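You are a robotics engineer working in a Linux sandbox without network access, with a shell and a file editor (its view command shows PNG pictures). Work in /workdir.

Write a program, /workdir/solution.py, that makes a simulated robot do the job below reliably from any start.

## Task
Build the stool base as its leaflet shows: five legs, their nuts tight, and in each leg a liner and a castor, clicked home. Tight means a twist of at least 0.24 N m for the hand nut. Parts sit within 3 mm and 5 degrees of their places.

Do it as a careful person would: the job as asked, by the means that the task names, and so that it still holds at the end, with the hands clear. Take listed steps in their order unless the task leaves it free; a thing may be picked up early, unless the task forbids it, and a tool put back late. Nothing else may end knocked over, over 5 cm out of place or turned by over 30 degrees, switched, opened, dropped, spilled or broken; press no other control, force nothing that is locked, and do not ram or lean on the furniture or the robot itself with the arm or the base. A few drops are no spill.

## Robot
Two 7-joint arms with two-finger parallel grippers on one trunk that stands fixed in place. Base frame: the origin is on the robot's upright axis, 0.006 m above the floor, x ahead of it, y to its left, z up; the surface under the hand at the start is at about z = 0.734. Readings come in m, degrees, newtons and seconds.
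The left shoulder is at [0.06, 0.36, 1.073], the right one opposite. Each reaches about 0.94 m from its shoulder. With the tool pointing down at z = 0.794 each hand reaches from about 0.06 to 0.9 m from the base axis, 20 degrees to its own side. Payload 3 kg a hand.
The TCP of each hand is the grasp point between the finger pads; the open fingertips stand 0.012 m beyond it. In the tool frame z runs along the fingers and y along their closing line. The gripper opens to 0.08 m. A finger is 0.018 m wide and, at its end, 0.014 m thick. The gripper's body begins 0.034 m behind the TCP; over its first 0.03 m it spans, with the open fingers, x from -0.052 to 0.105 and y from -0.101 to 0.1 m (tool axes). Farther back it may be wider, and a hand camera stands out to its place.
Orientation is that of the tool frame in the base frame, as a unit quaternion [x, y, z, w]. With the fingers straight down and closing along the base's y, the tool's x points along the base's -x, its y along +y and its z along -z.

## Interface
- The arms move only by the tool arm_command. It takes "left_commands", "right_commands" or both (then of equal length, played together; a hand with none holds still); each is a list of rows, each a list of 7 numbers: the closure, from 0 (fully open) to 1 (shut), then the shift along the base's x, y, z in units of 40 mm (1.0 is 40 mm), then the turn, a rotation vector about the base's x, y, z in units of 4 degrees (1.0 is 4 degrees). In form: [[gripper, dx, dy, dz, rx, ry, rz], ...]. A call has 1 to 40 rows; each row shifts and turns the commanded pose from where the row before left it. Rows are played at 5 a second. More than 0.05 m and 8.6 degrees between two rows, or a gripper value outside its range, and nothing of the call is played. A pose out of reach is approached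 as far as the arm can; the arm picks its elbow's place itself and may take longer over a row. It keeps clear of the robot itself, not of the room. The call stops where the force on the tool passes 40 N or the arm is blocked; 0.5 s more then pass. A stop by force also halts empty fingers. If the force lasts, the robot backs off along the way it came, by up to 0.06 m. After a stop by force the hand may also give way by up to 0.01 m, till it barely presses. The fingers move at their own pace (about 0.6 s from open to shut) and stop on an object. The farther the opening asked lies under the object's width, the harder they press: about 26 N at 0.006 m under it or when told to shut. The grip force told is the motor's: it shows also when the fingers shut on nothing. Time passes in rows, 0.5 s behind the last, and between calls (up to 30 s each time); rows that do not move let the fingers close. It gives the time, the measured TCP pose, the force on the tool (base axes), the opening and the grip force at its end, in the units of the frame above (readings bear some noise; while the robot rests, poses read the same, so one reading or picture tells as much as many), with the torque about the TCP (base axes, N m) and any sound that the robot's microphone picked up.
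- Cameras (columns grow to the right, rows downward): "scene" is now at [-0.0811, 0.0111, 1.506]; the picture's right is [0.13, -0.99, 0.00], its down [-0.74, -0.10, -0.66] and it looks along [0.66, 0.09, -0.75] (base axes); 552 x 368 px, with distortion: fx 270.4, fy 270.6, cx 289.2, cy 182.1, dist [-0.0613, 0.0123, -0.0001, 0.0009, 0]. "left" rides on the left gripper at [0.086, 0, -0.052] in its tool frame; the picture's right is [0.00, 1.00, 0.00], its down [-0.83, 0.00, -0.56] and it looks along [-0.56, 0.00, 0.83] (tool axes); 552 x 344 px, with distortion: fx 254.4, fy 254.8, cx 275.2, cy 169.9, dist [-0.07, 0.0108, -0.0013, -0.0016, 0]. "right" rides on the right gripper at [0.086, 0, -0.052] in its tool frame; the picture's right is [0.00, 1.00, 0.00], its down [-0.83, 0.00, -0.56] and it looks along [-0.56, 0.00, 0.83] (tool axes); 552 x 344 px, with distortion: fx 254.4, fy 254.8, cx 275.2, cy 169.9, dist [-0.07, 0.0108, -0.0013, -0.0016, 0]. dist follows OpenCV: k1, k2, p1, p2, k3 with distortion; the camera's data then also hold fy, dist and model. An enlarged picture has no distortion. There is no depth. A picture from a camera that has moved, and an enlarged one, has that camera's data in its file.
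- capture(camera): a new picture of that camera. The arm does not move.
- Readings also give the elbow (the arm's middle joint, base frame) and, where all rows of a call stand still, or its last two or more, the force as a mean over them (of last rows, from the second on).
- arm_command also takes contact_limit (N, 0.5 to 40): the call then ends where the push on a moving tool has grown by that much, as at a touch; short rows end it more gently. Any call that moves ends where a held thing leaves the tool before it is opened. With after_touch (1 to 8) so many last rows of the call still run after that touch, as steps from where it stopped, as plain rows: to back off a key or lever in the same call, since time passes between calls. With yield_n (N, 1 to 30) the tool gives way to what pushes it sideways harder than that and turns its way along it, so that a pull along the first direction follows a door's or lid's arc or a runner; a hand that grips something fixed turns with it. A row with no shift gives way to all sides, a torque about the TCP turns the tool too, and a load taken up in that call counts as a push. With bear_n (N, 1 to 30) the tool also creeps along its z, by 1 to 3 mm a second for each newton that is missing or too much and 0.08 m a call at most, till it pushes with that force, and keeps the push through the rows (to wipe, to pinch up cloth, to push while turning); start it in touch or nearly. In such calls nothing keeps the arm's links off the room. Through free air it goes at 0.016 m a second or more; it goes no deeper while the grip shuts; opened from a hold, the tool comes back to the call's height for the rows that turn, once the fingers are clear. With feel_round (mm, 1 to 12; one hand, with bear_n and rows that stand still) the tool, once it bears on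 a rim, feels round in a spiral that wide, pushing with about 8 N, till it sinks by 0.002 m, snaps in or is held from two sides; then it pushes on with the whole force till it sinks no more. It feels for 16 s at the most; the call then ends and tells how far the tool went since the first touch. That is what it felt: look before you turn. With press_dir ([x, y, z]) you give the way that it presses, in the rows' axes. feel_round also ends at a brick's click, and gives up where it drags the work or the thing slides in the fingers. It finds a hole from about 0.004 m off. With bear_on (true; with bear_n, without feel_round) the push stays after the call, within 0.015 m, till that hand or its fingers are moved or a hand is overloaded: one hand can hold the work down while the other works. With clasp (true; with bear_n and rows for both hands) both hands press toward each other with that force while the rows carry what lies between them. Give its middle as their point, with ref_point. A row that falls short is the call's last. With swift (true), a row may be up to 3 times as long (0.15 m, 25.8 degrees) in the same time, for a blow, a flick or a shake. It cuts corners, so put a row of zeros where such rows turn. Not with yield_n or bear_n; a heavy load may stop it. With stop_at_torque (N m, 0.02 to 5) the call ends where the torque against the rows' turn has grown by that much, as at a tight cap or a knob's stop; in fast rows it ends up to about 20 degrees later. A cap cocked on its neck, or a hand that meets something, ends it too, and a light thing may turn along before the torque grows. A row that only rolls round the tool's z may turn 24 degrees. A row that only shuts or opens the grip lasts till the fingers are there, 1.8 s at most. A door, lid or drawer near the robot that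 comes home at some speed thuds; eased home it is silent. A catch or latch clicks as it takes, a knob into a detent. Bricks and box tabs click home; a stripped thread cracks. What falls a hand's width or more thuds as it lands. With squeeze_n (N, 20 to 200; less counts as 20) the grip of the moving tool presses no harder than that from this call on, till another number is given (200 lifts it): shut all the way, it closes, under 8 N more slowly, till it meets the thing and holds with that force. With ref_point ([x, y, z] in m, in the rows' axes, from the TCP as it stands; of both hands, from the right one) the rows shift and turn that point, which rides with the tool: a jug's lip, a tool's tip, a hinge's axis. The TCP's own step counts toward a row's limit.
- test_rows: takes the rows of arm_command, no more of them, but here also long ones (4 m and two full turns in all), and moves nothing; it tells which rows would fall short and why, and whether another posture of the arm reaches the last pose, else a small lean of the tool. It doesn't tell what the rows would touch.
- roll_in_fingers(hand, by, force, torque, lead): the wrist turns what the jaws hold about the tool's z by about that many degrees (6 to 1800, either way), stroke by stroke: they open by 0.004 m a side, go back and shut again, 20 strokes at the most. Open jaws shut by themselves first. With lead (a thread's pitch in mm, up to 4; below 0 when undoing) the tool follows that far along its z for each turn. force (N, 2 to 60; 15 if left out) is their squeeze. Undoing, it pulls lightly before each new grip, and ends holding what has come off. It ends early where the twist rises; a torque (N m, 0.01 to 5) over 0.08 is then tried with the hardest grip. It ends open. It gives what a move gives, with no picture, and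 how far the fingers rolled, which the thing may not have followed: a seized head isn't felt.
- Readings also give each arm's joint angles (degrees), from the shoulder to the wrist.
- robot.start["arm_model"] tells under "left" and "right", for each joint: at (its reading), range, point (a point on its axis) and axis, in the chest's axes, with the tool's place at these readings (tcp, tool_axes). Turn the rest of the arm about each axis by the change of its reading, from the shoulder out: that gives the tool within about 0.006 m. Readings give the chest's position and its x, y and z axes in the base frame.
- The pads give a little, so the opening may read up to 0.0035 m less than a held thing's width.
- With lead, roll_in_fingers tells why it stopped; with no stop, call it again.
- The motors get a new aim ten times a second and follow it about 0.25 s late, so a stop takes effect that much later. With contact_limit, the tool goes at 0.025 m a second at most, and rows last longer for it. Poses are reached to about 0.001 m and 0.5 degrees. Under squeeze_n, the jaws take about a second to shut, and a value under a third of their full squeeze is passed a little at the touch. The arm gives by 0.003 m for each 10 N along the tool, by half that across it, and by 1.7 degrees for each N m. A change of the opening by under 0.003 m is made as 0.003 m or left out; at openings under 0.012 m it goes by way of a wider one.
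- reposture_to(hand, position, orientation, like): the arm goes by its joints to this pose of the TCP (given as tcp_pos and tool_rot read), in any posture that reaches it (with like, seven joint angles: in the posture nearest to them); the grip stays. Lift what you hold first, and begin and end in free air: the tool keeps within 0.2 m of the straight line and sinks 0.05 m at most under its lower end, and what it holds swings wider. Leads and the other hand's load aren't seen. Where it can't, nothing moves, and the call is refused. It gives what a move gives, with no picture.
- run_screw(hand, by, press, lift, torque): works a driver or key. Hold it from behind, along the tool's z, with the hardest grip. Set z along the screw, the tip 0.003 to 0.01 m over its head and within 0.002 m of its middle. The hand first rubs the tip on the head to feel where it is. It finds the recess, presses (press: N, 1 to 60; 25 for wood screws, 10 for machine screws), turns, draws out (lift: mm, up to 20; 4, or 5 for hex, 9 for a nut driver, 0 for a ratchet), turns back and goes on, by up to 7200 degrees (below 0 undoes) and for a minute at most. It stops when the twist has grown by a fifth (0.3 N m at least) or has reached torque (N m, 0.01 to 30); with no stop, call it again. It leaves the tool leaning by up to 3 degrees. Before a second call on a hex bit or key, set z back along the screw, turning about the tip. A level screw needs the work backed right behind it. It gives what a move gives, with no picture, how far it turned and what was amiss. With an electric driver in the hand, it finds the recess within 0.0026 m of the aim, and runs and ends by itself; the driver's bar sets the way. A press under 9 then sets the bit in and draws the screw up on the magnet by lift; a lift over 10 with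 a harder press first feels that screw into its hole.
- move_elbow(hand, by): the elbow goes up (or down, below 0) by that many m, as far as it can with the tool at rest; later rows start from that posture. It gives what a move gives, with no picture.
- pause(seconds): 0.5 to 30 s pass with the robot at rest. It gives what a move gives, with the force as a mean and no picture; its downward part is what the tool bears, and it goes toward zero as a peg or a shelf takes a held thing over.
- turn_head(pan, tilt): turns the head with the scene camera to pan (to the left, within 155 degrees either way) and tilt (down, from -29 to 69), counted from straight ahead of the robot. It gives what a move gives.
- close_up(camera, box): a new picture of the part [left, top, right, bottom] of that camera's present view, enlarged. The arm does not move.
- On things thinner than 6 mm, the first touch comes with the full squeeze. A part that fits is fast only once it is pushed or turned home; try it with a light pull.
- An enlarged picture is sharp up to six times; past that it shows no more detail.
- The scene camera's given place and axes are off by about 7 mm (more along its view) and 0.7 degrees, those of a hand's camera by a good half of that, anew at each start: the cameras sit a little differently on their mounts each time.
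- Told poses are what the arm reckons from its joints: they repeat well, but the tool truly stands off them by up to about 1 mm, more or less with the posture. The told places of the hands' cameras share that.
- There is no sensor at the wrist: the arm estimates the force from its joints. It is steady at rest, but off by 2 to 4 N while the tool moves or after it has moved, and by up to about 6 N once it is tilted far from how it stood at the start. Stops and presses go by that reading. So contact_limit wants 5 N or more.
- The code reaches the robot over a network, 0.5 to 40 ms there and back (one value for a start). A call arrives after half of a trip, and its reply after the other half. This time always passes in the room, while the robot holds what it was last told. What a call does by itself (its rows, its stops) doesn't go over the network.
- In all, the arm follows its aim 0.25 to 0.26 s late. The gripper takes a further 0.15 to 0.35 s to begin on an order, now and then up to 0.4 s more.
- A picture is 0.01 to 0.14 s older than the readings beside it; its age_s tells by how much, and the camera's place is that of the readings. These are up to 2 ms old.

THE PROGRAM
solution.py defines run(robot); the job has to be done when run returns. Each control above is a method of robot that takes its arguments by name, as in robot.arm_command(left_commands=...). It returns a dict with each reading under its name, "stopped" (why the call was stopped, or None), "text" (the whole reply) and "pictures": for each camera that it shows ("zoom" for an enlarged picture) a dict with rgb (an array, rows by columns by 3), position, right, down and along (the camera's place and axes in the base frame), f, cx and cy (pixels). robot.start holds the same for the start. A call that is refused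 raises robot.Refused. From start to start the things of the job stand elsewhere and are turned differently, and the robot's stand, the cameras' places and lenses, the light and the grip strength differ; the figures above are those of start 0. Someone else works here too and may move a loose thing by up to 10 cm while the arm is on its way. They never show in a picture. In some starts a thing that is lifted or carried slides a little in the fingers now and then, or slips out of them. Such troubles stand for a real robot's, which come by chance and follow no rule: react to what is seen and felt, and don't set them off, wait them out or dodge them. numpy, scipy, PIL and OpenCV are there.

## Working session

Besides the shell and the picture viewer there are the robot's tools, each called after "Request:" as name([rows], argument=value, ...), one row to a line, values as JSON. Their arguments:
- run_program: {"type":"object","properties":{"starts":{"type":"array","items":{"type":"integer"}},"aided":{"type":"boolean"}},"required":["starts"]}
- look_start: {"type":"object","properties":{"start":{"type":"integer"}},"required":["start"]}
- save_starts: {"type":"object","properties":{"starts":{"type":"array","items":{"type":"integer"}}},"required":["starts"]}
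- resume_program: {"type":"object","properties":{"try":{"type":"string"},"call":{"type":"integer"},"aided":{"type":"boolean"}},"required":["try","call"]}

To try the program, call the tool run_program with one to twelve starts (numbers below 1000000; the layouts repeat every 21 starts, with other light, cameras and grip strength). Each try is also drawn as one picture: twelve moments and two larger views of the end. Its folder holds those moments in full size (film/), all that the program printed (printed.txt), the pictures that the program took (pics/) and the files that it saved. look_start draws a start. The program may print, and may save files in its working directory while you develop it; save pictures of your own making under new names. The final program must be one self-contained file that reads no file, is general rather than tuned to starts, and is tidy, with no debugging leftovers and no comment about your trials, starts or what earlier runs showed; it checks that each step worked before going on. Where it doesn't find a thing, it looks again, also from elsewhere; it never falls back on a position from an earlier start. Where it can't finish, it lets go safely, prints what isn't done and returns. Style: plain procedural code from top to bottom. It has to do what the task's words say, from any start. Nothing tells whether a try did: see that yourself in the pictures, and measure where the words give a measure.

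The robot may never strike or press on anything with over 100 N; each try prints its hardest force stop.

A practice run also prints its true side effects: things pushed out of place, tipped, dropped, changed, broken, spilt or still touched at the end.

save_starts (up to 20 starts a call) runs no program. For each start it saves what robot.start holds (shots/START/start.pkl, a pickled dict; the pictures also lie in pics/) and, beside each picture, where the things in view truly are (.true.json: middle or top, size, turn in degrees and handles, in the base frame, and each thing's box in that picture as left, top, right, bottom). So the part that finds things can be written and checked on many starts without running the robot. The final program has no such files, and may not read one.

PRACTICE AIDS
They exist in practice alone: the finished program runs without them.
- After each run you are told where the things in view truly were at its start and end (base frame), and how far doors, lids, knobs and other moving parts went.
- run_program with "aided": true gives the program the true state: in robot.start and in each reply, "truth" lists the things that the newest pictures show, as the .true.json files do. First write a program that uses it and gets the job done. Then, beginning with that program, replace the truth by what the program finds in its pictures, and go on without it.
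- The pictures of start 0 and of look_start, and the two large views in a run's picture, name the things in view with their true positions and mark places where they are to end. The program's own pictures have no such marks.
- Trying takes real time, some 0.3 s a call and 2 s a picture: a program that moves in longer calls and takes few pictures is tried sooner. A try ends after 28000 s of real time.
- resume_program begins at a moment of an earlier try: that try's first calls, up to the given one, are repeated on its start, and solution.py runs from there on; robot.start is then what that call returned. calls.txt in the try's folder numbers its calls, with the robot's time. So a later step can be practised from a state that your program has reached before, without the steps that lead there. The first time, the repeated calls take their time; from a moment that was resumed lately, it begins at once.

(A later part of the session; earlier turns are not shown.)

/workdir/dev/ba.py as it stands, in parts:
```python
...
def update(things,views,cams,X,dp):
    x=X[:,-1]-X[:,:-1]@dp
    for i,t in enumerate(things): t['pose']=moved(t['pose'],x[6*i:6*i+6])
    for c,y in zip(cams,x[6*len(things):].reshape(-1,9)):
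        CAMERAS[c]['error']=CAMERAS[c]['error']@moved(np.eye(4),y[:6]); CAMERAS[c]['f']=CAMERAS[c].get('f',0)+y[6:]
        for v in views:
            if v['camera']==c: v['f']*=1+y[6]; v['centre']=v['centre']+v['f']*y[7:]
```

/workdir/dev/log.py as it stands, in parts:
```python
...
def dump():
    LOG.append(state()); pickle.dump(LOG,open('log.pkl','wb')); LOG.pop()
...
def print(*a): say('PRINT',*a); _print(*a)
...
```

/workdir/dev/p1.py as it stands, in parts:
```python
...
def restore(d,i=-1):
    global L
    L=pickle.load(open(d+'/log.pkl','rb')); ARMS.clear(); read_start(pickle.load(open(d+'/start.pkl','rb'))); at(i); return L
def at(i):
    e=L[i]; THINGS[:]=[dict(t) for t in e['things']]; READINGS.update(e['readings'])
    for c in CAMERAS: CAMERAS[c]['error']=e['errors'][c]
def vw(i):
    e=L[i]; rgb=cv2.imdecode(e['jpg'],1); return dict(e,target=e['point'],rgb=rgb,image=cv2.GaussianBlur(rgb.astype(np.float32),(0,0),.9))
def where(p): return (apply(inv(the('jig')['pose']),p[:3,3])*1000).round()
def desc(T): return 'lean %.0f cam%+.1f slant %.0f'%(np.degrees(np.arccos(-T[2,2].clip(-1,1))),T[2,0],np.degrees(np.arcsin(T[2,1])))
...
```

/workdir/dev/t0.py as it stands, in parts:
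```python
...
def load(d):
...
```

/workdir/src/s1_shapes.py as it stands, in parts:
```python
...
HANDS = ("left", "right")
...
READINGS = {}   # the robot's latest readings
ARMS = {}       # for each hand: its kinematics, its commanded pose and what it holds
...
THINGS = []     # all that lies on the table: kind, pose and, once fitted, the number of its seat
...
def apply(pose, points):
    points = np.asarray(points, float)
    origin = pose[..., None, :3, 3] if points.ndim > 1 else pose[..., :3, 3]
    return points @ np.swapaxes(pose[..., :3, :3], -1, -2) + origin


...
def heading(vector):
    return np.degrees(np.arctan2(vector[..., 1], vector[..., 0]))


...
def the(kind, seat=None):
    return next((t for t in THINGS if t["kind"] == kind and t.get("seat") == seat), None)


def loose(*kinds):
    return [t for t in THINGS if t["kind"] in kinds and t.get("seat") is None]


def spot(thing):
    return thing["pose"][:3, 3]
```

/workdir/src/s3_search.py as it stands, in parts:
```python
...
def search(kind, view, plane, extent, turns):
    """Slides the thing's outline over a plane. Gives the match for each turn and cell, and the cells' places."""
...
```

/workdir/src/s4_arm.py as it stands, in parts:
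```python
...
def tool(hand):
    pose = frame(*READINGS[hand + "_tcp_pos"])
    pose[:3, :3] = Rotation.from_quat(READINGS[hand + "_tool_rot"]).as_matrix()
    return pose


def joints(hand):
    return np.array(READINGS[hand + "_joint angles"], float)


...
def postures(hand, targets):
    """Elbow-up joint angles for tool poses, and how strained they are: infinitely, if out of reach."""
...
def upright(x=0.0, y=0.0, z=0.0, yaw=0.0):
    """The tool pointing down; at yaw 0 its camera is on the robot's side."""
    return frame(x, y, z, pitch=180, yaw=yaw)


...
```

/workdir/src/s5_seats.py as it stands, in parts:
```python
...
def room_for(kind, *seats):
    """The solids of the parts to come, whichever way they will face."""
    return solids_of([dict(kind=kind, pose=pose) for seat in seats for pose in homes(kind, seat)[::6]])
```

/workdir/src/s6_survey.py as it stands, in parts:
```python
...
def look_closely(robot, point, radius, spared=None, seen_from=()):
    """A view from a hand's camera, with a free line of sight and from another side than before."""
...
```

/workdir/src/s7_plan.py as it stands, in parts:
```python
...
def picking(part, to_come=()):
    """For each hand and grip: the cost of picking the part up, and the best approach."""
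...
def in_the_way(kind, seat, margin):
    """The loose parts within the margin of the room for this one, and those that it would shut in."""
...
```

```bash
cd /workdir/dev; cat > r1.py <<'E'
exec(open('p1.py').read())
import re
class Stop(Exception): pass
def travel(robot,hand,target):
    (end,),(s,)=postures(hand,target[None]); print('  ',hand,'from',joints(hand).round(),tool(hand)[:3,3],'\n    to',end.round(),'strain %.1f'%s,target[:3,3],desc(target),'z',target[:3,2]); raise Stop
def take_turn(r,h): pass
for d in ['021_start81','021_start83','021_start65','021_start70','021_start79','021_start75','021_start76','021_start64']:
    restore('../runs/'+d); calls=[int(x) for x in re.findall(r'#(\d+) REFUSED',open('../runs/'+d+'/out.txt').read())]
    c=calls[0]; i=max(i for i,e in enumerate(L[:-1]) if e['call']<c); at(i); print(d,calls[:4],'last view call',L[i]['call'],L[i]['camera'],'radius',L[i]['radius'],'next',L[i+1].get('call'),L[i+1].get('camera'))
    for h in HANDS: ARMS[h]['parked']=abs(tool(h)[1,3])>0.61
    try: look_closely(None,L[i]['point'],L[i]['radius'],None,[vw(i)])
    except Stop: pass
E
python3 r1.py
```

```text
021_start81 [207, 209, 210, 220] last view call 206 left radius 0.12000000000000001 next 212 scene
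   left from [ 61.  37.   2.  88.  -2.  55. -86.] [ 0.38 -0.27  0.92] 
    to [  73.   54.   -0.   60.  -18.   77. -147.] strain 0.0 [ 0.34 -0.33  0.91] lean 20 cam-0.0 slant -20 z [ 0.24  0.24 -0.94]
021_start83 [642, 644, 646, 654] last view call 640 left radius 0.038 next 648 scene
   left from [ 21.  17.   0. 122.   0.  41. -40.] [0.6  0.16 0.91] 
    to [ 18.  17.   0. 123.  32.  38.  83.] strain 0.0 [0.61 0.15 0.91] lean 20 cam+0.3 slant 0 z [-0.   -0.34 -0.94]
021_start65 [71, 73, 74] last view call 70 right radius 0.075 next 76 scene
   right from [  64.   56.    4.   61.    7.   45. -119.] [0.38 0.41 0.91] 
    to [  73.   61.    0.   52.  -12.   50. -176.] strain 0.0 [0.34 0.44 0.92] lean 20 cam+0.3 slant 10 z [ 0.24  0.24 -0.94]
021_start70 [73, 75, 77] last view call 72 right radius 0.075 next 79 scene
   right from [  50.   31.    3.  110.   26.   25. -120.] [0.47 0.18 0.87] 
    to [  64.   51.   -0.   69.  -21.   68. -152.] strain 0.0 [0.44 0.27 0.88] lean 20 cam-0.0 slant 20 z [ 0.24 -0.24 -0.94]
021_start79 [1792, 1794, 1796] last view call 1791 left radius 0.2 next 1798 scene
   left from [  13.   43.    1.   69.   -1.   68. -106.] [0.79 0.18 0.98] 
    to [ 24.  28.   0.  98. -25.  49.  24.] strain 0.0 [0.71 0.12 0.96] lean 20 cam-0.2 slant 17 z [ 0.24  0.24 -0.94]
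021_start75 [469, 1498, 1541] last view call 458 right radius 0.10800000000000001 next 473 right
   right from [ 15.  60.  -0.  64.  35.  40. 109.] [ 0.85 -0.12  0.85] 
    to [10. 55.  0. 60. 22. 63. -0.] strain 0.0 [ 0.83 -0.17  0.9 ] lean 20 cam-0.0 slant 20 z [ 0.    0.34 -0.94]
021_start76 [1275, 1705] last view call 1265 left radius 0.029 next 1278 left
   left from [-22.   6.   2. 148.  98.  34.  38.] [0.51 0.48 0.87] 
    to [ -2.  14.  -0. 128. -18.  53.  86.] strain 0.0 [0.55 0.41 0.89] lean 20 cam-0.2 slant 17 z [-0.24  0.24 -0.94]
021_start64 [1445, 1490] last view call 1434 left radius 0.063 next 1448 left
   left from [-4. 61.  2. 63. 55. 47. 82.] [0.89 0.33 0.86] 
    to [ -2.  56.   0.  66.  20.  46. -89.] strain 0.0 [0.87 0.35 0.87] lean 20 cam-0.3 slant 10 z [ 0.24 -0.24 -0.94]
```

```bash
cd /workdir/dev; ./o 021_start83 . 170 | sed -n '100,122p'; echo; ./o 021_start70 . 170 | tail -22; echo; ./o 021_start79 "PRINT|STOP|REFUSED|TEXT.*thud|GONE" 170 | head -30
```

```text
#580 confirm v125 nut True 0.59 [-0.6 0.7 0 0 0 0.7] err [122.6 -233.2 29.5] tilt 0/0
#583 confirm v126 nut True 0.58 [-0.3 -0.1 -0.1 0 0 0.3] err [122.3 -233.3 29.4] tilt 0/0
#589 roll 260 of 260 q7 -159.5 [4.8, 0.0, 1.0] 0.17 0.0314 None
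#594 roll 270 of 270 q7 -159.8 [1.3, -0.5, 1.4] 0.19 0.0307 None
#599 roll 270 of 270 q7 -159.5 [1.4, 0.1, -0.9] 0.09 0.0314 None
#604 roll 270 of 270 q7 -159.1 [3.4, -1.5, 0.6] 0.14 0.0303 None
#609 roll 270 of 270 q7 -159.5 [5.5, -0.5, -0.1] 0.09 0.0314 None
#614 roll 270 of 270 q7 -159.3 [5.6, 0.1, -0.2] 0.23 0.0303 None
#619 roll 270 of 270 q7 -159.1 [4.6, 1.4, 0.3] 0.14 0.0314 None
#624 roll 270 of 270 q7 -158.5 [3.0, 0.0, -0.4] 0.24 0.0303 None
#629 roll 30 of 270 q7 51.3 [3.0, -0.4, -0.2] 0.11 0.0303 stopped in row 3 (left hand): the torque
#633 roll 1 of 15 q7 50.3 [1.8, 0.4, -0.8] -0.21 0.03 stopped in row 3 (left hand): the torque
#640 inspect v127 nut [44 33 54] 0.53>0.62 moved 1 seat 3 err [123 -233.2 21.2] tilt 0/0
#640 DONE nut 3 wall 1463
#640 PLAN nut 4 nut [-206 277 33] right cost 0.3 grip [0 0 6] 30 0 lean 0 cam-0.0 -> 4 lean 0 cam+0.0 3s
#642 REFUSED reposture_to it found no way there; nothing moved
#644 REFUSED reposture_to it found no way there; nothing moved
#646 REFUSED reposture_to it found no way there; nothing moved
#646 PRINT nut 5: the right arm has no way there (it found no way there; nothing moved)
#653 PLAN nut 4 nut [-206 277 33] right cost 0.3 grip [0 0 6] 30 0 lean 0 cam-0.0 -> 4 lean 0 cam+0.0 2s
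#654 REFUSED reposture_to it found no way there; nothing moved
#656 REFUSED reposture_to it found no way there; nothing moved
#658 REFUSED reposture_to it found no way there; nothing moved

#68 inspect v38 castor [-115 401 55] 0.59>0.49 moved 9 seat None err [-0.3 1.9 0.4] tilt 0/3
#72 inspect v40 castor [-113 151 23] 0.48>0.58 moved 4 seat None err [-0.2 0.4 0.6] tilt 90/90
#73 REFUSED reposture_to it found no way there; nothing moved
#75 REFUSED reposture_to it found no way there; nothing moved
#77 REFUSED reposture_to it found no way there; nothing moved
#77 PRINT leg 3: the right arm has no way there (it found no way there; nothing moved)
#84 PRINT 1591, in run
_run(robot)
~~~~^^^^^^^
"solution.py", line 1503, in run
kind, seat)
~~~~~~~~~^^^^^^^^^^^^^^^^^^^
"solution.py", line 1587, in fill_seat
say('DONE' if is_done(kind,seat) else 'UNDONE',kind,seat,'wall %.0f'%(time.time()-T0))
~~~~~~~~~~^^^^^^^^^^^^^^^^^
"solution.py", line 1478, in fill_seat
survey(robot)
~~~~~~^^^^^^^
"solution.py", line 961, in survey
&= seen["score"] > 0.25 and norm(spot(seen) - spot(part)) < 0.005
~~~~^^^^^^^^
'sure'

#113 inspect v60 nut [-37 207 24] 0.56>0.37 moved 38 seat None GONE err [14.9 -70.7 -9.7] tilt 56/0
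#198 STOP arm_command stopped in row 10 (left hand): the held thing left the tool; the commanded pose is now the measured one
#198 PRINT leg 4: the leg has slipped out of the fingers
#223 STOP arm_command stopped in row 3 (left hand): the held thing left the tool; the commanded pose is now the measured one
#223 TEXT heard: thud
#223 PRINT leg 4: the leg has slipped out of the fingers
#1474 STOP arm_command stopped in row 3 (left hand): the held thing left the tool; the commanded pose is now the measured one
#1474 PRINT castor 4: the castor has slipped out of the fingers
#1475 TEXT heard: thud
#1485 inspect v244 castor [-131 685 37] 0.64>0.17 moved 27 seat None GONE err [113.8 125.9 8.8] tilt 83/171
#1489 inspect v246 castor [-47 576 -10] 0.33>0.19 moved 32 seat None GONE err [194.7 14 -32.6] tilt 108/171
#1494 inspect v248 castor [204 -349 53] 0.31>0.20 moved 33 seat None GONE err [38.5 -221.4 -30.2] tilt 52/0
#1499 inspect v250 castor [47 677 14] 0.28>0.18 moved 21 seat None GONE err [277.5 106.7 -0.4] tilt 157/171
#1503 inspect v252 castor [281 592 25] 0.28>0.25 moved 41 seat None GONE err [500.9 17.4 8] tilt 134/171
#1509 inspect v254 castor [224 -293 20] 0.27>0.23 moved 34 seat None GONE err [62.7 -180.8 -64] tilt 47/0
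#1718 inspect v298 castor [-98 448 38] 0.34>0.19 moved 35 seat None GONE err [-231.6 574.6 -35.9] tilt 91/0
#1722 inspect v300 castor [-43 641 -1] 0.29>0.18 moved 29 seat None GONE err [-171.4 766 -74.1] tilt 98/0
#1726 inspect v302 castor [82 533 40] 0.27>0.15 moved 28 seat None GONE err [-75.5 650.5 -39] tilt 73/0
#1730 inspect v304 castor [-57 13 90] 0.27>0.19 moved 19 seat None GONE err [29.2 221.3 2.3] tilt 22/0
#1735 inspect v306 castor [186 -268 38] 0.27>0.16 moved 18 seat None GONE err [17.6 -162.9 -35.2] tilt 96/0
#1750 PRINT castor 1: no way was found to bring a castor there
#1761 inspect v320 castor [-191 26 128] 0.00>0.19 moved 48 seat None GONE err [-114.2 238 42] tilt 35/0
#1765 inspect v322 castor [-94 -38 40] 0.39>0.21 moved 30 seat None GONE err [-26.1 175.1 -34.5] tilt 93/0
#1770 inspect v324 castor [229 -370 37] 0.38>0.18 moved 27 seat None GONE err [58.4 -239 -40.3] tilt 81/0
#1774 inspect v326 castor [-60 -98 35] 0.26>0.15 moved 25 seat None GONE err [23.4 126.6 -44.6] tilt 67/0
#1779 inspect v328 castor [79 480 -7] 0.28>0.20 moved 66 seat None GONE err [-54 601.4 -80.7] tilt 97/0
#1783 inspect v330 castor [-39 602 14] 0.28>0.18 moved 16 seat None GONE err [-168.9 725.6 -63.6] tilt 79/0
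#1792 REFUSED reposture_to it found no way there; nothing moved
#1794 REFUSED reposture_to it found no way there; nothing moved
#1796 REFUSED reposture_to it found no way there; nothing moved
```

```bash
cd /workdir/dev; cat > r2.py <<'E'
exec(open('p1.py').read())
rows=[]
for d in sorted(glob.glob('../runs/021_start*')):
    restore(d)
    for e in L[:-1]:
        h=e['camera']
        if h=='scene': continue
        R=e['readings']; s=1 if h=='left' else -1
        el=np.array(R[h+'_elbow'])*(1,s,1); READINGS.update(R); w=apply(tool(h),(0,0,-.2))*(1,s,1)
        rows.append(np.r_[norm(el[:2]),el,joints(h)[:4],w,int(d[-2:])])
rows=np.array(rows); rows=rows[np.argsort(rows[:,0])]; np.set_printoptions(precision=3)
print(len(rows)); _,k=np.unique(rows[:,0].round(3),return_index=True); print(rows[k][:25])
print(rows[np.argsort(rows[:,8])][:8])
restore('../runs/021_start83'); i=max(i for i,e in enumerate(L[:-1]) if e['call']<641); at(i)
p=apply(the('jig')['pose'],(-.206,.277,.033+.09)); print(p,postures('right',upright(*p)[None]))
E
python3 r2.py
```

```text
2142
[[ 0.17   0.156  0.067  1.179 71.6   56.4    0.6   73.1    0.24  -0.34   0.957 82.   ]
 [ 0.174  0.161  0.065  1.171 70.9   57.9    0.3   70.3    0.301 -0.33   0.941 79.   ]
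 [ 0.176  0.162  0.068  1.179 70.6   56.5    0.5   71.1    0.304 -0.328  0.952 79.   ]
 [ 0.188  0.174  0.071  1.173 68.2   57.6    1.3   67.2    0.275 -0.35   1.045 70.   ]
 [ 0.19   0.178  0.068  1.158 68.2   60.2   -0.5   73.4    0.327 -0.303  0.894 79.   ]
 [ 0.193  0.181  0.066  1.147 67.4   62.2    0.8   49.5    0.348 -0.378  1.082 82.   ]
 [ 0.2    0.189  0.067  1.135 65.7   64.4    1.9   50.5    0.363 -0.369  1.069 82.   ]
 [ 0.205  0.189  0.08   1.18  64.3   56.2    3.5   60.9    0.38  -0.344  1.099 65.   ]
 [ 0.211  0.194  0.082  1.181 64.1   56.1    0.7   70.3    0.333 -0.329  1.017 78.   ]
 [ 0.212  0.171  0.126  1.272 64.8   37.7   -0.7   97.     0.355 -0.25   1.054 81.   ]
 [ 0.217  0.184  0.115  1.25  62.9   42.6    1.2   89.3    0.343 -0.276  1.03  77.   ]
 [ 0.221  0.204  0.085  1.173 62.3   57.6    0.4   65.     0.413 -0.318  1.059 79.   ]
 [ 0.222  0.178  0.133  1.276 61.8   36.9    1.9   88.1    0.377 -0.271  1.117 81.   ]
 [ 0.223  0.178  0.134  1.277 61.8   36.8    2.    88.2    0.376 -0.271  1.117 81.   ]
 [ 0.224  0.179  0.134  1.276 61.5   36.9    2.3   88.1    0.376 -0.271  1.116 81.   ]
 [ 0.225  0.196  0.11   1.232 60.5   46.2    3.4   81.2    0.389 -0.29   1.059 83.   ]
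 [ 0.226  0.209  0.086  1.17  60.6   58.1    3.4   66.2    0.446 -0.278  1.045 70.   ]
 [ 0.229  0.192  0.124  1.256 60.3   41.2    1.8   85.     0.386 -0.275  1.074 79.   ]
 [ 0.23   0.215  0.083  1.15  60.8   61.8   -0.2   50.7    0.448 -0.331  1.072 79.   ]
 [ 0.235  0.213  0.099  1.196 59.6   53.2   -0.2   68.9    0.446 -0.294  1.055 77.   ]
 [ 0.236  0.21   0.108  1.217 58.8   49.2    1.4   77.1    0.432 -0.279  1.049 79.   ]
 [ 0.237  0.211  0.109  1.217 58.8   49.1    1.1   77.2    0.434 -0.277  1.049 79.   ]
 [ 0.238  0.211  0.109  1.217 58.5   49.2    1.8   77.1    0.431 -0.28   1.049 79.   ]
 [ 0.24   0.22   0.096  1.179 58.5   56.4    1.5   62.4    0.438 -0.312  1.069 70.   ]
 [ 0.241  0.222  0.093  1.167 58.    58.7    2.7   62.1    0.447 -0.306  1.065 77.   ]]
[[  0.17    0.156   0.067   1.179  71.6    56.4     0.6    73.1     0.24   -0.34    0.957  82.   ]
 [  0.188   0.174   0.071   1.173  68.2    57.6     1.3    67.2     0.275  -0.35    1.045  70.   ]
 [  0.174   0.161   0.065   1.171  70.9    57.9     0.3    70.3     0.301  -0.33    0.941  79.   ]
 [  0.176   0.162   0.068   1.179  70.6    56.5     0.5    71.1     0.304  -0.328   0.952  79.   ]
 [  0.471   0.17    0.439   1.37  -33.2     9.9    -3.9   146.3     0.325   0.658   1.019  82.   ]
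 [  0.19    0.178   0.068   1.158  68.2    60.2    -0.5    73.4     0.327  -0.303   0.894  79.   ]
 [  0.211   0.194   0.082   1.181  64.1    56.1     0.7    70.3     0.333  -0.329   1.017  78.   ]
 [  0.245   0.179   0.167   1.308  56.8    29.4     4.    108.5     0.338  -0.202   1.074  79.   ]]
[0.333 0.356 0.881] (array([[69.132, 52.683, -0.   , 65.852,  0.004, 61.474, 69.128]]), array([0.]))
```

View /workdir/runs/021_start83/film.png

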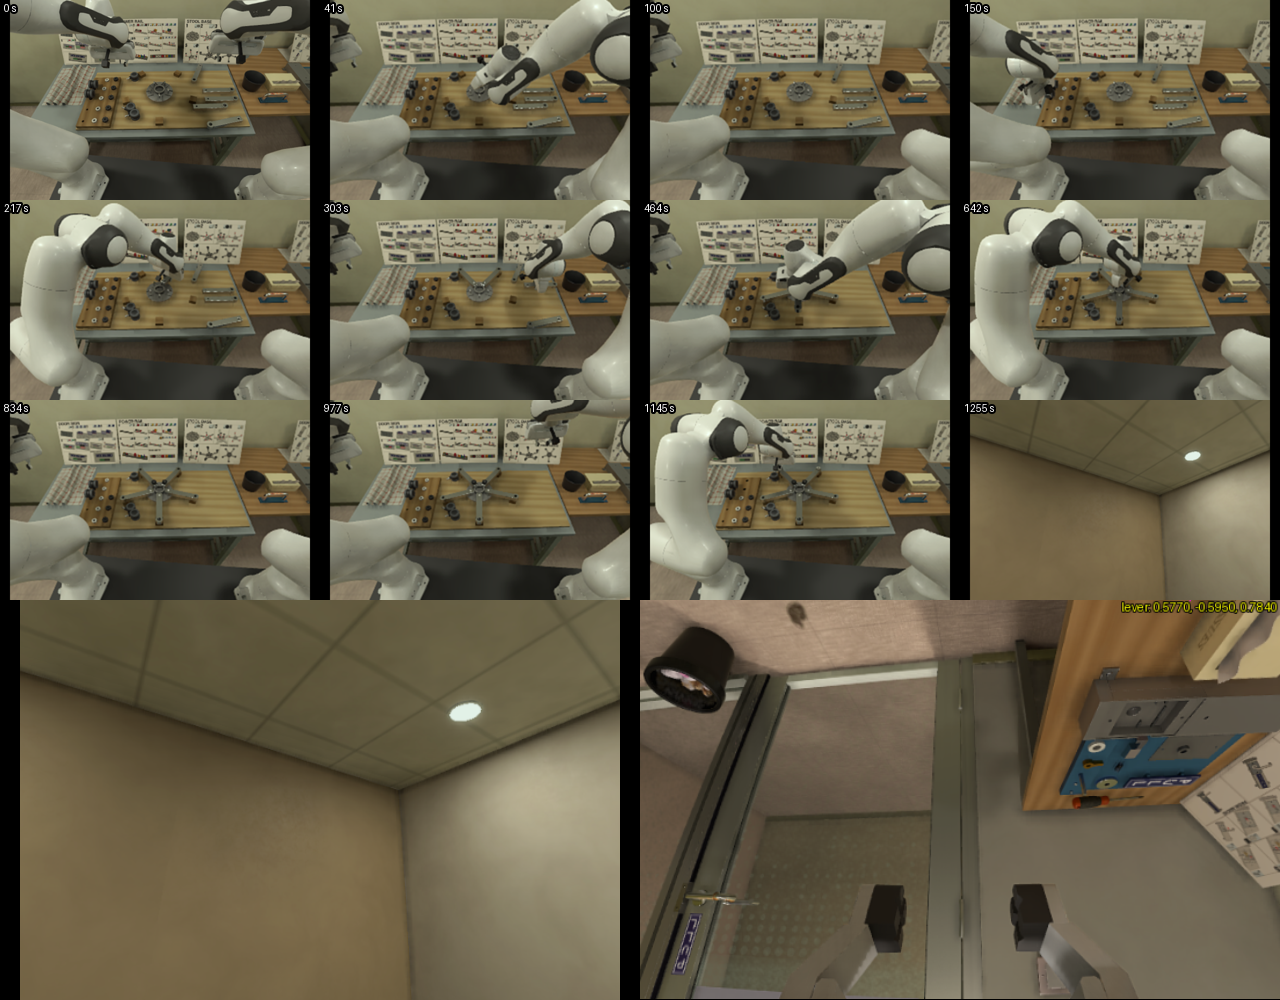

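```bash
cd /workdir/dev; ./o 021_start79 . 190 | grep -B4 -A3 "slipped"; echo; ./o 021_start78 "PLAN|PRINT|STOP|GONE|DONE" 190 | head -60
```

```text
#185 DONE leg 2 wall 462
#185 PLAN leg 3 leg [-205 -362 13] left cost 0.8 grip [-30 0 3] 32 0 lean 0 cam+0.0 -> 3 lean 0 cam+0.0 5s
#189 confirm v74 leg True 0.65 [0.5 -0.2 0 0.2 0 -0.3] err [0 -0.3 -0.1] tilt 0/0
#198 STOP arm_command stopped in row 10 (left hand): the held thing left the tool; the commanded pose is now the measured one
#198 PRINT leg 4: the leg has slipped out of the fingers
#209 inspect v81 leg [-204 -361 13] 0.67>0.64 moved 1 seat None err [0.7 -0.4 0] tilt 0/0
#209 PLAN leg 3 leg [-204 -361 13] left cost 0.8 grip [-30 0 3] 32 0 lean 0 cam-0.0 -> 3 lean 0 cam+0.0 4s
#213 confirm v83 leg True 0.65 [0.1 0.2 0 0.1 0 -0.1] err [0.8 -0.2 0] tilt 0/0
#223 STOP arm_command stopped in row 3 (left hand): the held thing left the tool; the commanded pose is now the measured one
#223 TEXT heard: thud
#223 PRINT leg 4: the leg has slipped out of the fingers
#234 inspect v90 leg [-202 -359 13] 0.64>0.65 moved 3 seat None err [-0.1 -0.5 -0.2] tilt 0/0
#234 PLAN leg 3 leg [-202 -359 13] left cost 0.8 grip [-30 0 3] 32 0 lean 0 cam-0.0 -> 3 lean 0 cam+0.0 4s
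#238 confirm v92 leg True 0.66 [0.2 -0.1 0.1 0.1 0 -0.1] err [0.1 -0.6 -0.1] tilt 0/0
--
#1465 DONE castor 2 wall 3182
#1465 PLAN castor 3 castor [-140 660 11] left cost 3.9 grip [0 0 0] 50 0 lean 30 cam+0.5 -> 3 lean 60 cam-0.9 3s
#1468 confirm v237 castor True 0.71 [-0.3 -0.2 0 -0.1 0 0.1] err [-0.5 0.2 -0.5] tilt 90/90
#1474 STOP arm_command stopped in row 3 (left hand): the held thing left the tool; the commanded pose is now the measured one
#1474 PRINT castor 4: the castor has slipped out of the fingers
#1475 TEXT heard: thud
#1485 inspect v244 castor [-131 685 37] 0.64>0.17 moved 27 seat None GONE err [113.8 125.9 8.8] tilt 83/171
#1489 inspect v246 castor [-47 576 -10] 0.33>0.19 moved 32 seat None GONE err [194.7 14 -32.6] tilt 108/171

#113 inspect v60 nut [-286 -59 16] 0.74>0.31 moved 28 seat None GONE err [-48 -343.1 -16.9] tilt 86/0
#125 PLAN leg 2 leg [-204 -362 13] left cost 1.9 grip [-44 0 4] 32 0 lean 10 cam-0.2 -> 2 lean 10 cam-0.2 2s
#180 DONE leg 2 wall 466
#180 PLAN leg 3 leg [-134 -362 13] left cost 2.9 grip [-58 0 5] 32 0 lean 20 cam-0.3 -> 3 lean 20 cam-0.3 5s
#232 DONE leg 3 wall 539
#232 PLAN leg 4 castor [5 160 23] left cost 3.9 grip [0 -16 0] 50 0 lean 0 cam+0.0 -> None lean 0 cam+0.0 9s
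#267 PLAN leg 4 leg [-64 -362 13] right cost 1.1 grip [-45 0 3] 32 0 lean 0 cam+0.0 -> 4 lean 0 cam-0.0 3s
#329 DONE leg 4 wall 713
#329 PLAN leg 1 leg [6 -362 13] right cost 1.5 grip [-32 0 5] 32 0 lean 20 cam+0.3 -> 1 lean 20 cam+0.3 1s
#405 DONE leg 1 wall 851
#405 PRINT leg 1: no way was found to bring a leg there
#412 PRINT leg 1: no way was found to bring a leg there
#418 PRINT leg 1: no way was found to bring a leg there
#424 PRINT leg 1: no way was found to bring a leg there
#430 PRINT leg 1: no way was found to bring a leg there
#436 PRINT leg 1: no way was found to bring a leg there
#436 UNDONE leg 0 wall 940
#442 PLAN nut 2 nut [-53 278 33] left cost 0.2 grip [0 0 6] 30 0 lean 0 cam+0.0 -> 2 lean 0 cam+0.0 5s
#533 DONE nut 2 wall 1252
#533 PLAN nut 3 nut [-129 277 33] left cost 0.2 grip [0 0 6] 30 0 lean 0 cam+0.0 -> 3 lean 0 cam+0.0 3s
#629 DONE nut 3 wall 1525
#629 PLAN nut 4 nut [23 278 33] left cost 0.1 grip [0 0 6] 30 0 lean 0 cam+0.0 -> 4 lean 0 cam-0.0 3s
#726 DONE nut 4 wall 1813
#726 PLAN nut 1 nut [99 278 33] left cost 0.3 grip [0 0 6] 30 0 lean 0 cam+0.0 -> 1 lean 0 cam+0.0 3s
#829 DONE nut 1 wall 2095
#836 PLAN liner 2 liner [-205 336 29] right cost 2.5 grip [0 0 12] 26 0 lean 38 cam+0.6 -> 2 lean 38 cam+0.6 7s
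#876 STOP arm_command stopped in row 1 (right hand): the force on the tool passed its limit at 44 N (the readings are from after the stop); the commanded pose is now the me
#909 DONE liner 2 wall 2221
#909 PLAN liner 3 liner [-53 337 28] left cost 0.9 grip [0 -2 12] 26 0 lean 20 cam-0.3 -> 3 lean 20 cam-0.3 7s
#973 DONE liner 3 wall 2349
#973 PLAN liner 4 liner [-129 336 29] left cost 0.0 grip [0 0 9] 26 0 lean 0 cam+0.0 -> 4 lean 0 cam-0.0 7s
#1001 STOP arm_command stopped in row 1 (left hand): the force on the tool passed its limit at 40 N (the readings are from after the stop); the commanded pose is now the mea
#1029 DONE liner 4 wall 2439
#1029 PLAN liner 1 liner [23 337 29] left cost 0.5 grip [-1 0 11] 26 0 lean 10 cam-0.2 -> 1 lean 10 cam-0.2 5s
#1092 DONE liner 1 wall 2560
#1099 PLAN castor 2 castor [-193 106 23] right cost 6.7 grip [0 -16 0] 50 0 lean 30 cam+0.5 -> 2 lean 61 cam-0.8 slant -15 3s
#1141 DONE castor 2 wall 2642
#1141 PLAN castor 3 castor [-159 51 25] left cost 4.2 grip [0 0 0] 45 0 lean 36 cam+0.6 -> 3 lean 50 cam-0.8 2s
#1182 DONE castor 3 wall 2717
#1182 PLAN castor 4 castor [-140 580 11] left cost 4.4 grip [0 -16 0] 50 0 lean 45 cam+0.7 -> 4 lean 45 cam-0.7 1s
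#1220 DONE castor 4 wall 2781
#1220 PLAN castor 1 castor [-201 466 17] left cost 5.8 grip [0 -16 0] 50 0 lean 17 cam+0.2 slant 11 -> None lean 0 cam+0.0 7s
#1253 PLAN castor 1 castor [-160 -115 23] right cost 3.4 grip [0 0 0] 50 0 lean 30 cam+0.5 -> 1 lean 60 cam-0.9 1s
#1295 DONE castor 1 wall 2908
#1296 PRINT Not done: leg 1, nut 1, liner 1, castor 1
```

```bash
cd /workdir/dev; ./o 021_start80 "castor|PRINT|STOP" 190 | grep -v confirm | cut -c1-150 | head -60
```

```text
#65 inspect v36 castor [199 232 23] 0.67>0.70 moved 3 seat None err [273.9 -223.2 -14.9] tilt 90/30
#69 inspect v38 castor [-158 215 23] 0.62>0.73 moved 5 seat None err [0.3 -0.3 -0.3] tilt 90/90
#73 inspect v40 castor [-85 414 49] 0.64>0.63 moved 5 seat None err [0.3 0.4 -0.9] tilt 30/30
#77 inspect v42 castor [118 173 23] 0.60>0.61 moved 3 seat None err [274 -51.1 0.3] tilt 90/90
#81 inspect v44 castor [-189 89 23] 0.66>0.71 moved 4 seat None err [0.3 -0.3 -0.3] tilt 90/90
#1313 PLAN castor 2 castor [-85 414 49] left cost 4.5 grip [-13 0 0] 45 0 lean 10 cam+0.2 -> 0 lean 20 cam-0.3 8s
#1357 PLAN castor 2 castor [-158 215 23] left cost 6.1 grip [0 -16 0] 50 0 lean 0 cam-0.0 -> None lean 0 cam+0.0 11s
#1386 inspect v225 castor [-175 -235 23] 0.62>0.69 moved 0 seat None err [0.3 -0.1 -0.1] tilt 90/90
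#1386 PLAN castor 2 castor [-175 -235 23] right cost 4.2 grip [0 0 0] 50 0 lean 30 cam+0.5 -> 2 lean 60 cam-0.9 2s
#1432 DONE castor 2 wall 3143
#1432 PLAN castor 3 castor [-189 89 23] left cost 5.2 grip [0 -16 0] 50 0 lean 45 cam+0.7 -> 3 lean 47 cam-0.7 slant -15 2s
#1469 DONE castor 3 wall 3207
#1469 PLAN castor 4 castor [118 173 23] left cost 8.4 grip [0 -16 0] 50 0 lean 30 cam-0.5 -> None lean 30 cam-0.5 5s
#1501 inspect v243 castor [-99 -325 23] 0.42>0.66 moved 1 seat None err [89.7 -322.3 -51.9] tilt 90/0
#1501 PLAN castor 4 castor [-99 -325 23] right cost 4.5 grip [0 -16 0] 50 0 lean 45 cam+0.7 -> 4 lean 45 cam-0.7 1s
#1541 DONE castor 4 wall 3337
#1541 PRINT castor 2: no way was found to bring a castor there
#1548 PRINT castor 2: no way was found to bring a castor there
#1554 PRINT castor 2: no way was found to bring a castor there
#1560 PRINT castor 2: no way was found to bring a castor there
#1566 PRINT castor 2: no way was found to bring a castor there
#1572 PRINT castor 2: no way was found to bring a castor there
#1572 UNDONE castor 1 wall 3355
#1572 DONE castor 0 wall 3355
#1572 PRINT Not done: castor 2
```

```bash
cd /workdir/dev; cat sv.py; cat > r3.py <<'E'
exec(open('p1.py').read())
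for d,c,kind,seat in [('021_start78',412,'leg',0),('021_start80',1548,'castor',1)]:
    restore('../runs/'+d); i=max(i for i,e in enumerate(L[:-1]) if e['call']<=c); at(i); print(d,i,'hub',spot(the('hub')),heading(the('hub')['pose'][:3,0]))
    for p in loose('leg','castor'):
        P=picking(p)[0]; print(p['kind'],where(p['pose']),spot(p),'pick',P.min(1),(P<np.inf).sum(1),'with room',picking(p,room_for(kind,seat))[0].min(1),'x',p['pose'][:3,0],'z',p['pose'][:3,2],[round(norm((spot(p)-ARMS[h]['point'][0])[:2]),3) for h in HANDS])
    print([ (b['kind'],where(b['pose'])) for b in in_the_way(kind,seat,.008)])
E
python3 r3.py
```

```text
import sys; sys.argv[0]='x'
exec(open('p1.py').read())
ims=[]
for a in sys.argv[1:]:
    if '_' in a: L=restore(glob.glob('../runs/'+a+'*')[0]); continue
    raw=a.endswith('r'); i=int(a.rstrip('r')); at(i); held=[t for t in THINGS]; at(min(i+1,len(L)-1)); v=vw(i)
    if v['camera']!='scene':
        nxt=tool(v['camera']); READINGS.update(v['readings']); now=tool(v['camera'])
        for t in THINGS[2:]:
            if opening(v['camera'])<.052 and READINGS[v['camera']+'_grip_force']>10 and norm(spot(t)-nxt[:3,3])<(.065 if t['kind']=='leg' else .025) and t.get('seat') is None and abs(spot(t)[2]-nxt[2,3])<.02: t['pose']=now@inv(nxt)@t['pose']
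    im=draw(v,[] if raw else [t for t in THINGS if t['kind']!='jig'],sc=1,gam=.7); cv2.putText(im,a,(5,20),0,.6,(255,255,0),2); ims.append(cv2.resize(im,(552,344)))
mont(ims,3,'/tmp/a.png')
021_start78 105 hub [0.71 0.05 0.74] 5.544378974425111
leg [ 159. -266.   13.] [ 0.9  -0.2   0.75] pick [ inf 0.91] [ 0 28] with room [ inf 0.91] x [ 0.98 -0.21 -0.  ] z [ 0. -0.  1.] [np.float64(1.008), np.float64(0.853)]
castor [203. 257.  23.] [0.89 0.32 0.76] pick [0.88  inf] [35  0] with room [0.88  inf] x [ 0.3  -0.95 -0.  ] z [ 0.95  0.3  -0.  ] [np.float64(0.832), np.float64(1.076)]
castor [-140.  580.   11.] [0.52 0.61 0.75] pick [0.3 inf] [100   0] with room [0.3 inf] x [0.5  0.86 0.  ] z [-0.86  0.5   0.  ] [np.float64(0.524), np.float64(1.075)]
castor [-159.   51.   25.] [0.55 0.08 0.77] pick [1.01 1.06] [18 17] with room [1.39 1.42] x [-0.02 -0.07  1.  ] z [0.32 0.94 0.08] [np.float64(0.563), np.float64(0.662)]
castor [-201.  466.   17.] [0.47 0.49 0.76] pick [0.82  inf] [46  0] with room [0.82  inf] x [-0.34  0.9  -0.26] z [-0.94 -0.31  0.13] [np.float64(0.43), np.float64(0.946)]
castor [-193.  106.   23.] [0.51 0.14 0.77] pick [0.3  0.33] [67 85] with room [0.3  0.33] x [-0.41 -0.91  0.  ] z [ 0.91 -0.41 -0.  ] [np.float64(0.504), np.float64(0.67)]
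[('castor', array([-159.,   51.,   25.]))]
021_start80 256 hub [0.73 0.07 0.75] -4.941038259347089
castor [199. 232.  23.] [0.95 0.29 0.78] pick [inf inf] [0 0] with room [inf inf] x [ 0.98  0.17 -0.  ] z [-0.17  0.98 -0.  ] [np.float64(0.89), np.float64(1.098)]
[]
```

```bash
cd /workdir; ls runs | tr '\n' ' '; ls shots 2>/dev/null | tr '\n' ' '; cd dev; cat > r4.py <<'E'
import glob,json,re,collections,numpy as np
R=collections.defaultdict(dict)
for f in glob.glob('../shots/*/**/*scene*.true.json',recursive=True):
    s=int(re.search(r'shots/(\d+)',f).group(1)); T=json.load(open(f)); T=T if isinstance(T,list) else T.get('things',T)
    l=[t for t in T if t['name']=='socket liner']
    R[s%21][s]=(len(T),len(l),min((t['centre'] for t in l),default=None))
for k in sorted(R): print(k,R[k])
E
python3 r4.py
```

```text
002_start1 004_start0 005_start0 006_start0 007_start0 008_start0 009_start0 010_start0 011_start0 012_start2 012_start3 012_start5 012_start7 013_start21 013_start22 013_start25 013_start27 013_start29 013_start30 013_start31 013_start32 013_start33 013_start34 013_start35 013_start36 014_start37 014_start38 014_start39 014_start40 014_start41 015_start1 016_start1 017_start42 018_start42 018_start43 018_start45 019_start42 019_start43 019_start45 020_start63 020_start64 020_start65 020_start66 020_start67 020_start68 020_start69 020_start70 020_start71 020_start72 020_start73 020_start74 021_start64 021_start65 021_start70 021_start75 021_start76 021_start77 021_start78 021_start79 021_start80 021_start81 021_start82 021_start83 0 1 10 11 12 13 14 15 16 17 18 19 2 20 21 22 23 24 25 26 27 28 29 3 30 31 32 33 34 35 36 37 38 39 4 5 6 7 8 9 0 {21: (16, 5, [0.495, 0.451, 0.775]), 0: (16, 5, [0.495, 0.451, 0.766])}
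1 {22: (16, 5, [0.517, 0.343, 0.762]), 1: (16, 5, [0.517, 0.343, 0.779])}
2 {23: (16, 5, [0.441, 0.387, 0.772]), 2: (16, 5, [0.541, 0.487, 0.772])}
3 {3: (16, 5, [0.467, 0.387, 0.764]), 24: (16, 5, [0.467, 0.387, 0.771])}
4 {25: (16, 5, [0.488, 0.488, 0.777]), 4: (16, 5, [0.488, 0.488, 0.767])}
5 {5: (16, 5, [0.559, 0.389, 0.782]), 26: (16, 5, [0.559, 0.389, 0.773])}
6 {27: (16, 5, [0.448, 0.412, 0.773]), 6: (16, 5, [0.448, 0.412, 0.763])}
7 {7: (16, 5, [0.339, 0.403, 0.77]), 28: (16, 5, [0.439, 0.412, 0.776])}
8 {8: (16, 5, [0.431, 0.497, 0.777]), 29: (16, 5, [0.431, 0.497, 0.766])}
9 {9: (16, 5, [0.451, 0.377, 0.764]), 30: (16, 5, [0.451, 0.377, 0.763])}
10 {31: (16, 5, [0.45, 0.358, 0.766]), 10: (16, 5, [0.45, 0.357, 0.765])}
11 {11: (16, 5, [0.406, 0.534, 0.78]), 32: (16, 5, [0.406, 0.534, 0.773])}
12 {33: (16, 5, [0.421, 0.472, 0.778]), 12: (16, 5, [0.421, 0.472, 0.765])}
13 {13: (16, 5, [0.534, 0.469, 0.767]), 34: (16, 5, [0.533, 0.469, 0.776])}
14 {35: (16, 5, [0.491, 0.373, 0.769]), 14: (16, 5, [0.491, 0.373, 0.775])}
15 {36: (16, 5, [0.478, 0.364, 0.771]), 15: (16, 5, [0.478, 0.364, 0.774])}
16 {37: (16, 5, [0.45, 0.39, 0.766]), 16: (16, 5, [0.45, 0.39, 0.775])}
17 {17: (16, 5, [0.552, 0.424, 0.781]), 38: (16, 5, [0.552, 0.424, 0.78])}
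18 {39: (16, 5, [0.31, 0.317, 0.762]), 18: (16, 5, [0.302, 0.417, 0.772])}
19 {19: (16, 5, [0.46, 0.484, 0.776])}
20 {20: (16, 5, [0.326, 0.414, 0.767])}
```

Request:
save_starts(starts=[1000,1001,1002,1003,1004,1005,1006,1007,1008,1009,1010,1011,1012,1013,1014,1015,1016,1017,1018,1019])

```text
shots/1000: start.pkl, pics/000_scene.true.json, pics/000_right.true.json, pics/000_left.true.json
shots/1001: start.pkl, pics/000_scene.true.json, pics/000_right.true.json, pics/000_left.true.json
shots/1002: start.pkl, pics/000_scene.true.json, pics/000_right.true.json, pics/000_left.true.json
shots/1003: start.pkl, pics/000_scene.true.json, pics/000_right.true.json, pics/000_left.true.json
shots/1004: start.pkl, pics/000_scene.true.json, pics/000_right.true.json, pics/000_left.true.json
shots/1005: start.pkl, pics/000_scene.true.json, pics/000_right.true.json, pics/000_left.true.json
shots/1006: start.pkl, pics/000_scene.true.json, pics/000_right.true.json, pics/000_left.true.json
shots/1007: start.pkl, pics/000_scene.true.json, pics/000_right.true.json, pics/000_left.true.json
shots/1008: start.pkl, pics/000_scene.true.json, pics/000_right.true.json, pics/000_left.true.json
shots/1009: start.pkl, pics/000_scene.true.json, pics/000_right.true.json, pics/000_left.true.json
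shots/1010: start.pkl, pics/000_scene.true.json, pics/000_right.true.json, pics/000_left.true.json
shots/1011: start.pkl, pics/000_scene.true.json, pics/000_right.true.json, pics/000_left.true.json
shots/1012: start.pkl, pics/000_scene.true.json, pics/000_right.true.json, pics/000_left.true.json
shots/1013: start.pkl, pics/000_scene.true.json, pics/000_right.true.json, pics/000_left.true.json
shots/1014: start.pkl, pics/000_scene.true.json, pics/000_right.true.json, pics/000_left.true.json
shots/1015: start.pkl, pics/000_scene.true.json, pics/000_right.true.json, pics/000_left.true.json
shots/1016: start.pkl, pics/000_scene.true.json, pics/000_right.true.json, pics/000_left.true.json
shots/1017: start.pkl, pics/000_scene.true.json, pics/000_right.true.json, pics/000_left.true.json
shots/1018: start.pkl, pics/000_scene.true.json, pics/000_right.true.json, pics/000_left.true.json
shots/1019: start.pkl, pics/000_scene.true.json, pics/000_right.true.json, pics/000_left.true.json
```

Request:
save_starts(starts=[2102,2123,2144,2165,2186,2207,2107,2128,2149,2170,2118,2139,2160,2181,2117,2138,2120,2141,2105,2126])

```text
shots/2102: start.pkl, pics/000_scene.true.json, pics/000_right.true.json, pics/000_left.true.json
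shots/2123: start.pkl, pics/000_scene.true.json, pics/000_right.true.json, pics/000_left.true.json
shots/2144: start.pkl, pics/000_scene.true.json, pics/000_right.true.json, pics/000_left.true.json
shots/2165: start.pkl, pics/000_scene.true.json, pics/000_right.true.json, pics/000_left.true.json
shots/2186: start.pkl, pics/000_scene.true.json, pics/000_right.true.json, pics/000_left.true.json
shots/2207: start.pkl, pics/000_scene.true.json, pics/000_right.true.json, pics/000_left.true.json
shots/2107: start.pkl, pics/000_scene.true.json, pics/000_right.true.json, pics/000_left.true.json
shots/2128: start.pkl, pics/000_scene.true.json, pics/000_right.true.json, pics/000_left.true.json
shots/2149: start.pkl, pics/000_scene.true.json, pics/000_right.true.json, pics/000_left.true.json
shots/2170: start.pkl, pics/000_scene.true.json, pics/000_right.true.json, pics/000_left.true.json
shots/2118: start.pkl, pics/000_scene.true.json, pics/000_right.true.json, pics/000_left.true.json
shots/2139: start.pkl, pics/000_scene.true.json, pics/000_right.true.json, pics/000_left.true.json
shots/2160: start.pkl, pics/000_scene.true.json, pics/000_right.true.json, pics/000_left.true.json
shots/2181: start.pkl, pics/000_scene.true.json, pics/000_right.true.json, pics/000_left.true.json
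shots/2117: start.pkl, pics/000_scene.true.json, pics/000_right.true.json, pics/000_left.true.json
shots/2138: start.pkl, pics/000_scene.true.json, pics/000_right.true.json, pics/000_left.true.json
shots/2120: start.pkl, pics/000_scene.true.json, pics/000_right.true.json, pics/000_left.true.json
shots/2141: start.pkl, pics/000_scene.true.json, pics/000_right.true.json, pics/000_left.true.json
shots/2105: start.pkl, pics/000_scene.true.json, pics/000_right.true.json, pics/000_left.true.json
shots/2126: start.pkl, pics/000_scene.true.json, pics/000_right.true.json, pics/000_left.true.json
```

```bash
cd /workdir/dev; cat > r4.py <<'E'
exec(open('p1.py').read())
import json,re,collections
R=collections.defaultdict(lambda:collections.defaultdict(list))
def add(s,p):
    for k in R[s%21]:
        if norm(np.array(k)-p[:2])<.01: R[s%21][k].append(s); return
    R[s%21][tuple(np.round(p[:2],3).tolist())].append(s)
for f in glob.glob('../shots/*/**/*scene*.true.json',recursive=True):
    s=int(re.search(r'shots/(\d+)',f).group(1)); T=json.load(open(f)); T=T if isinstance(T,list) else T.get('things',T)
    add(s,np.array(min(t['centre'] for t in T if t['name']=='socket liner')))
LAY={}
for d in sorted(glob.glob('../runs/02*')):
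    restore(d); s=int(d.split('start')[1]); add(s,apply(the('jig')['pose'],(-.2053,.3367,0)))
    m=re.search(r'#(\d+) PLAN',open(d+'/out.txt').read())
    if m:
        i=min(i for i,e in enumerate(L[:-1]) if e['call']>int(m.group(1))); at(i)
        if len(THINGS)==22: LAY[s]=dict(things=[dict(t) for t in THINGS],run=d)
for k in sorted(R): print(k,dict(R[k]))
pickle.dump(LAY,open('layouts.pkl','wb')); print(sorted(LAY))
E
python3 r4.py
```

```text
Traceback (most recent call last):
  File "/workdir/dev/r4.py", line 13, in <module>
    restore(d); s=int(d.split('start')[1]); add(s,apply(the('jig')['pose'],(-.2053,.3367,0)))
                                                        ~~~~~~~~~~^^^^^^^^
TypeError: 'NoneType' object is not subscriptable
```

```bash
cd /workdir/dev; sed -i "s/    restore(d); s=int(d.split('start')\[1\]); add/    restore(d); s=int(d.split('start')[1])\n    if not THINGS: continue\n    add/" r4.py; python3 r4.py
```

```text
0 {(0.495, 0.451): [21, 1008, 0, 63]}
1 {(0.517, 0.343): [1009, 22, 1, 64, 64]}
2 {(0.341, 0.387): [2123, 2186, 2165, 2144, 65], (0.441, 0.387): [23], (0.541, 0.487): [2, 2207, 1010, 2102]}
3 {(0.467, 0.387): [3, 24, 1011, 66]}
4 {(0.488, 0.488): [1012, 25, 4, 67]}
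5 {(0.559, 0.389): [2126, 5, 26, 2105, 1013, 68]}
6 {(0.448, 0.412): [27, 6, 1014, 69]}
7 {(0.339, 0.403): [2107, 7, 2149, 2170, 70], (0.439, 0.412): [1015, 2128, 28]}
8 {(0.431, 0.497): [8, 1016, 29, 71]}
9 {(0.451, 0.377): [9, 30, 1017, 72]}
10 {(0.45, 0.358): [31, 1018, 10, 73]}
11 {(0.406, 0.534): [1019, 11, 32, 74]}
12 {(0.421, 0.472): [33, 12, 75]}
13 {(0.534, 0.469): [1000, 13, 34, 76]}
14 {(0.491, 0.373): [35, 14, 1001, 77]}
15 {(0.478, 0.364): [1002, 36, 15, 78]}
16 {(0.45, 0.39): [1003, 37, 16, 79]}
17 {(0.552, 0.424): [2117, 17, 2138, 1004, 38, 80]}
18 {(0.302, 0.417): [2118, 1005, 2139, 18, 2181, 81], (0.31, 0.317): [39, 2160]}
19 {(0.46, 0.484): [1006, 19, 82]}
20 {(0.326, 0.414): [2141, 20, 1007, 2120, 83]}
[63, 64, 66, 68, 69, 71, 72, 74, 75, 76, 77, 78, 79, 80, 81, 82, 83]
```

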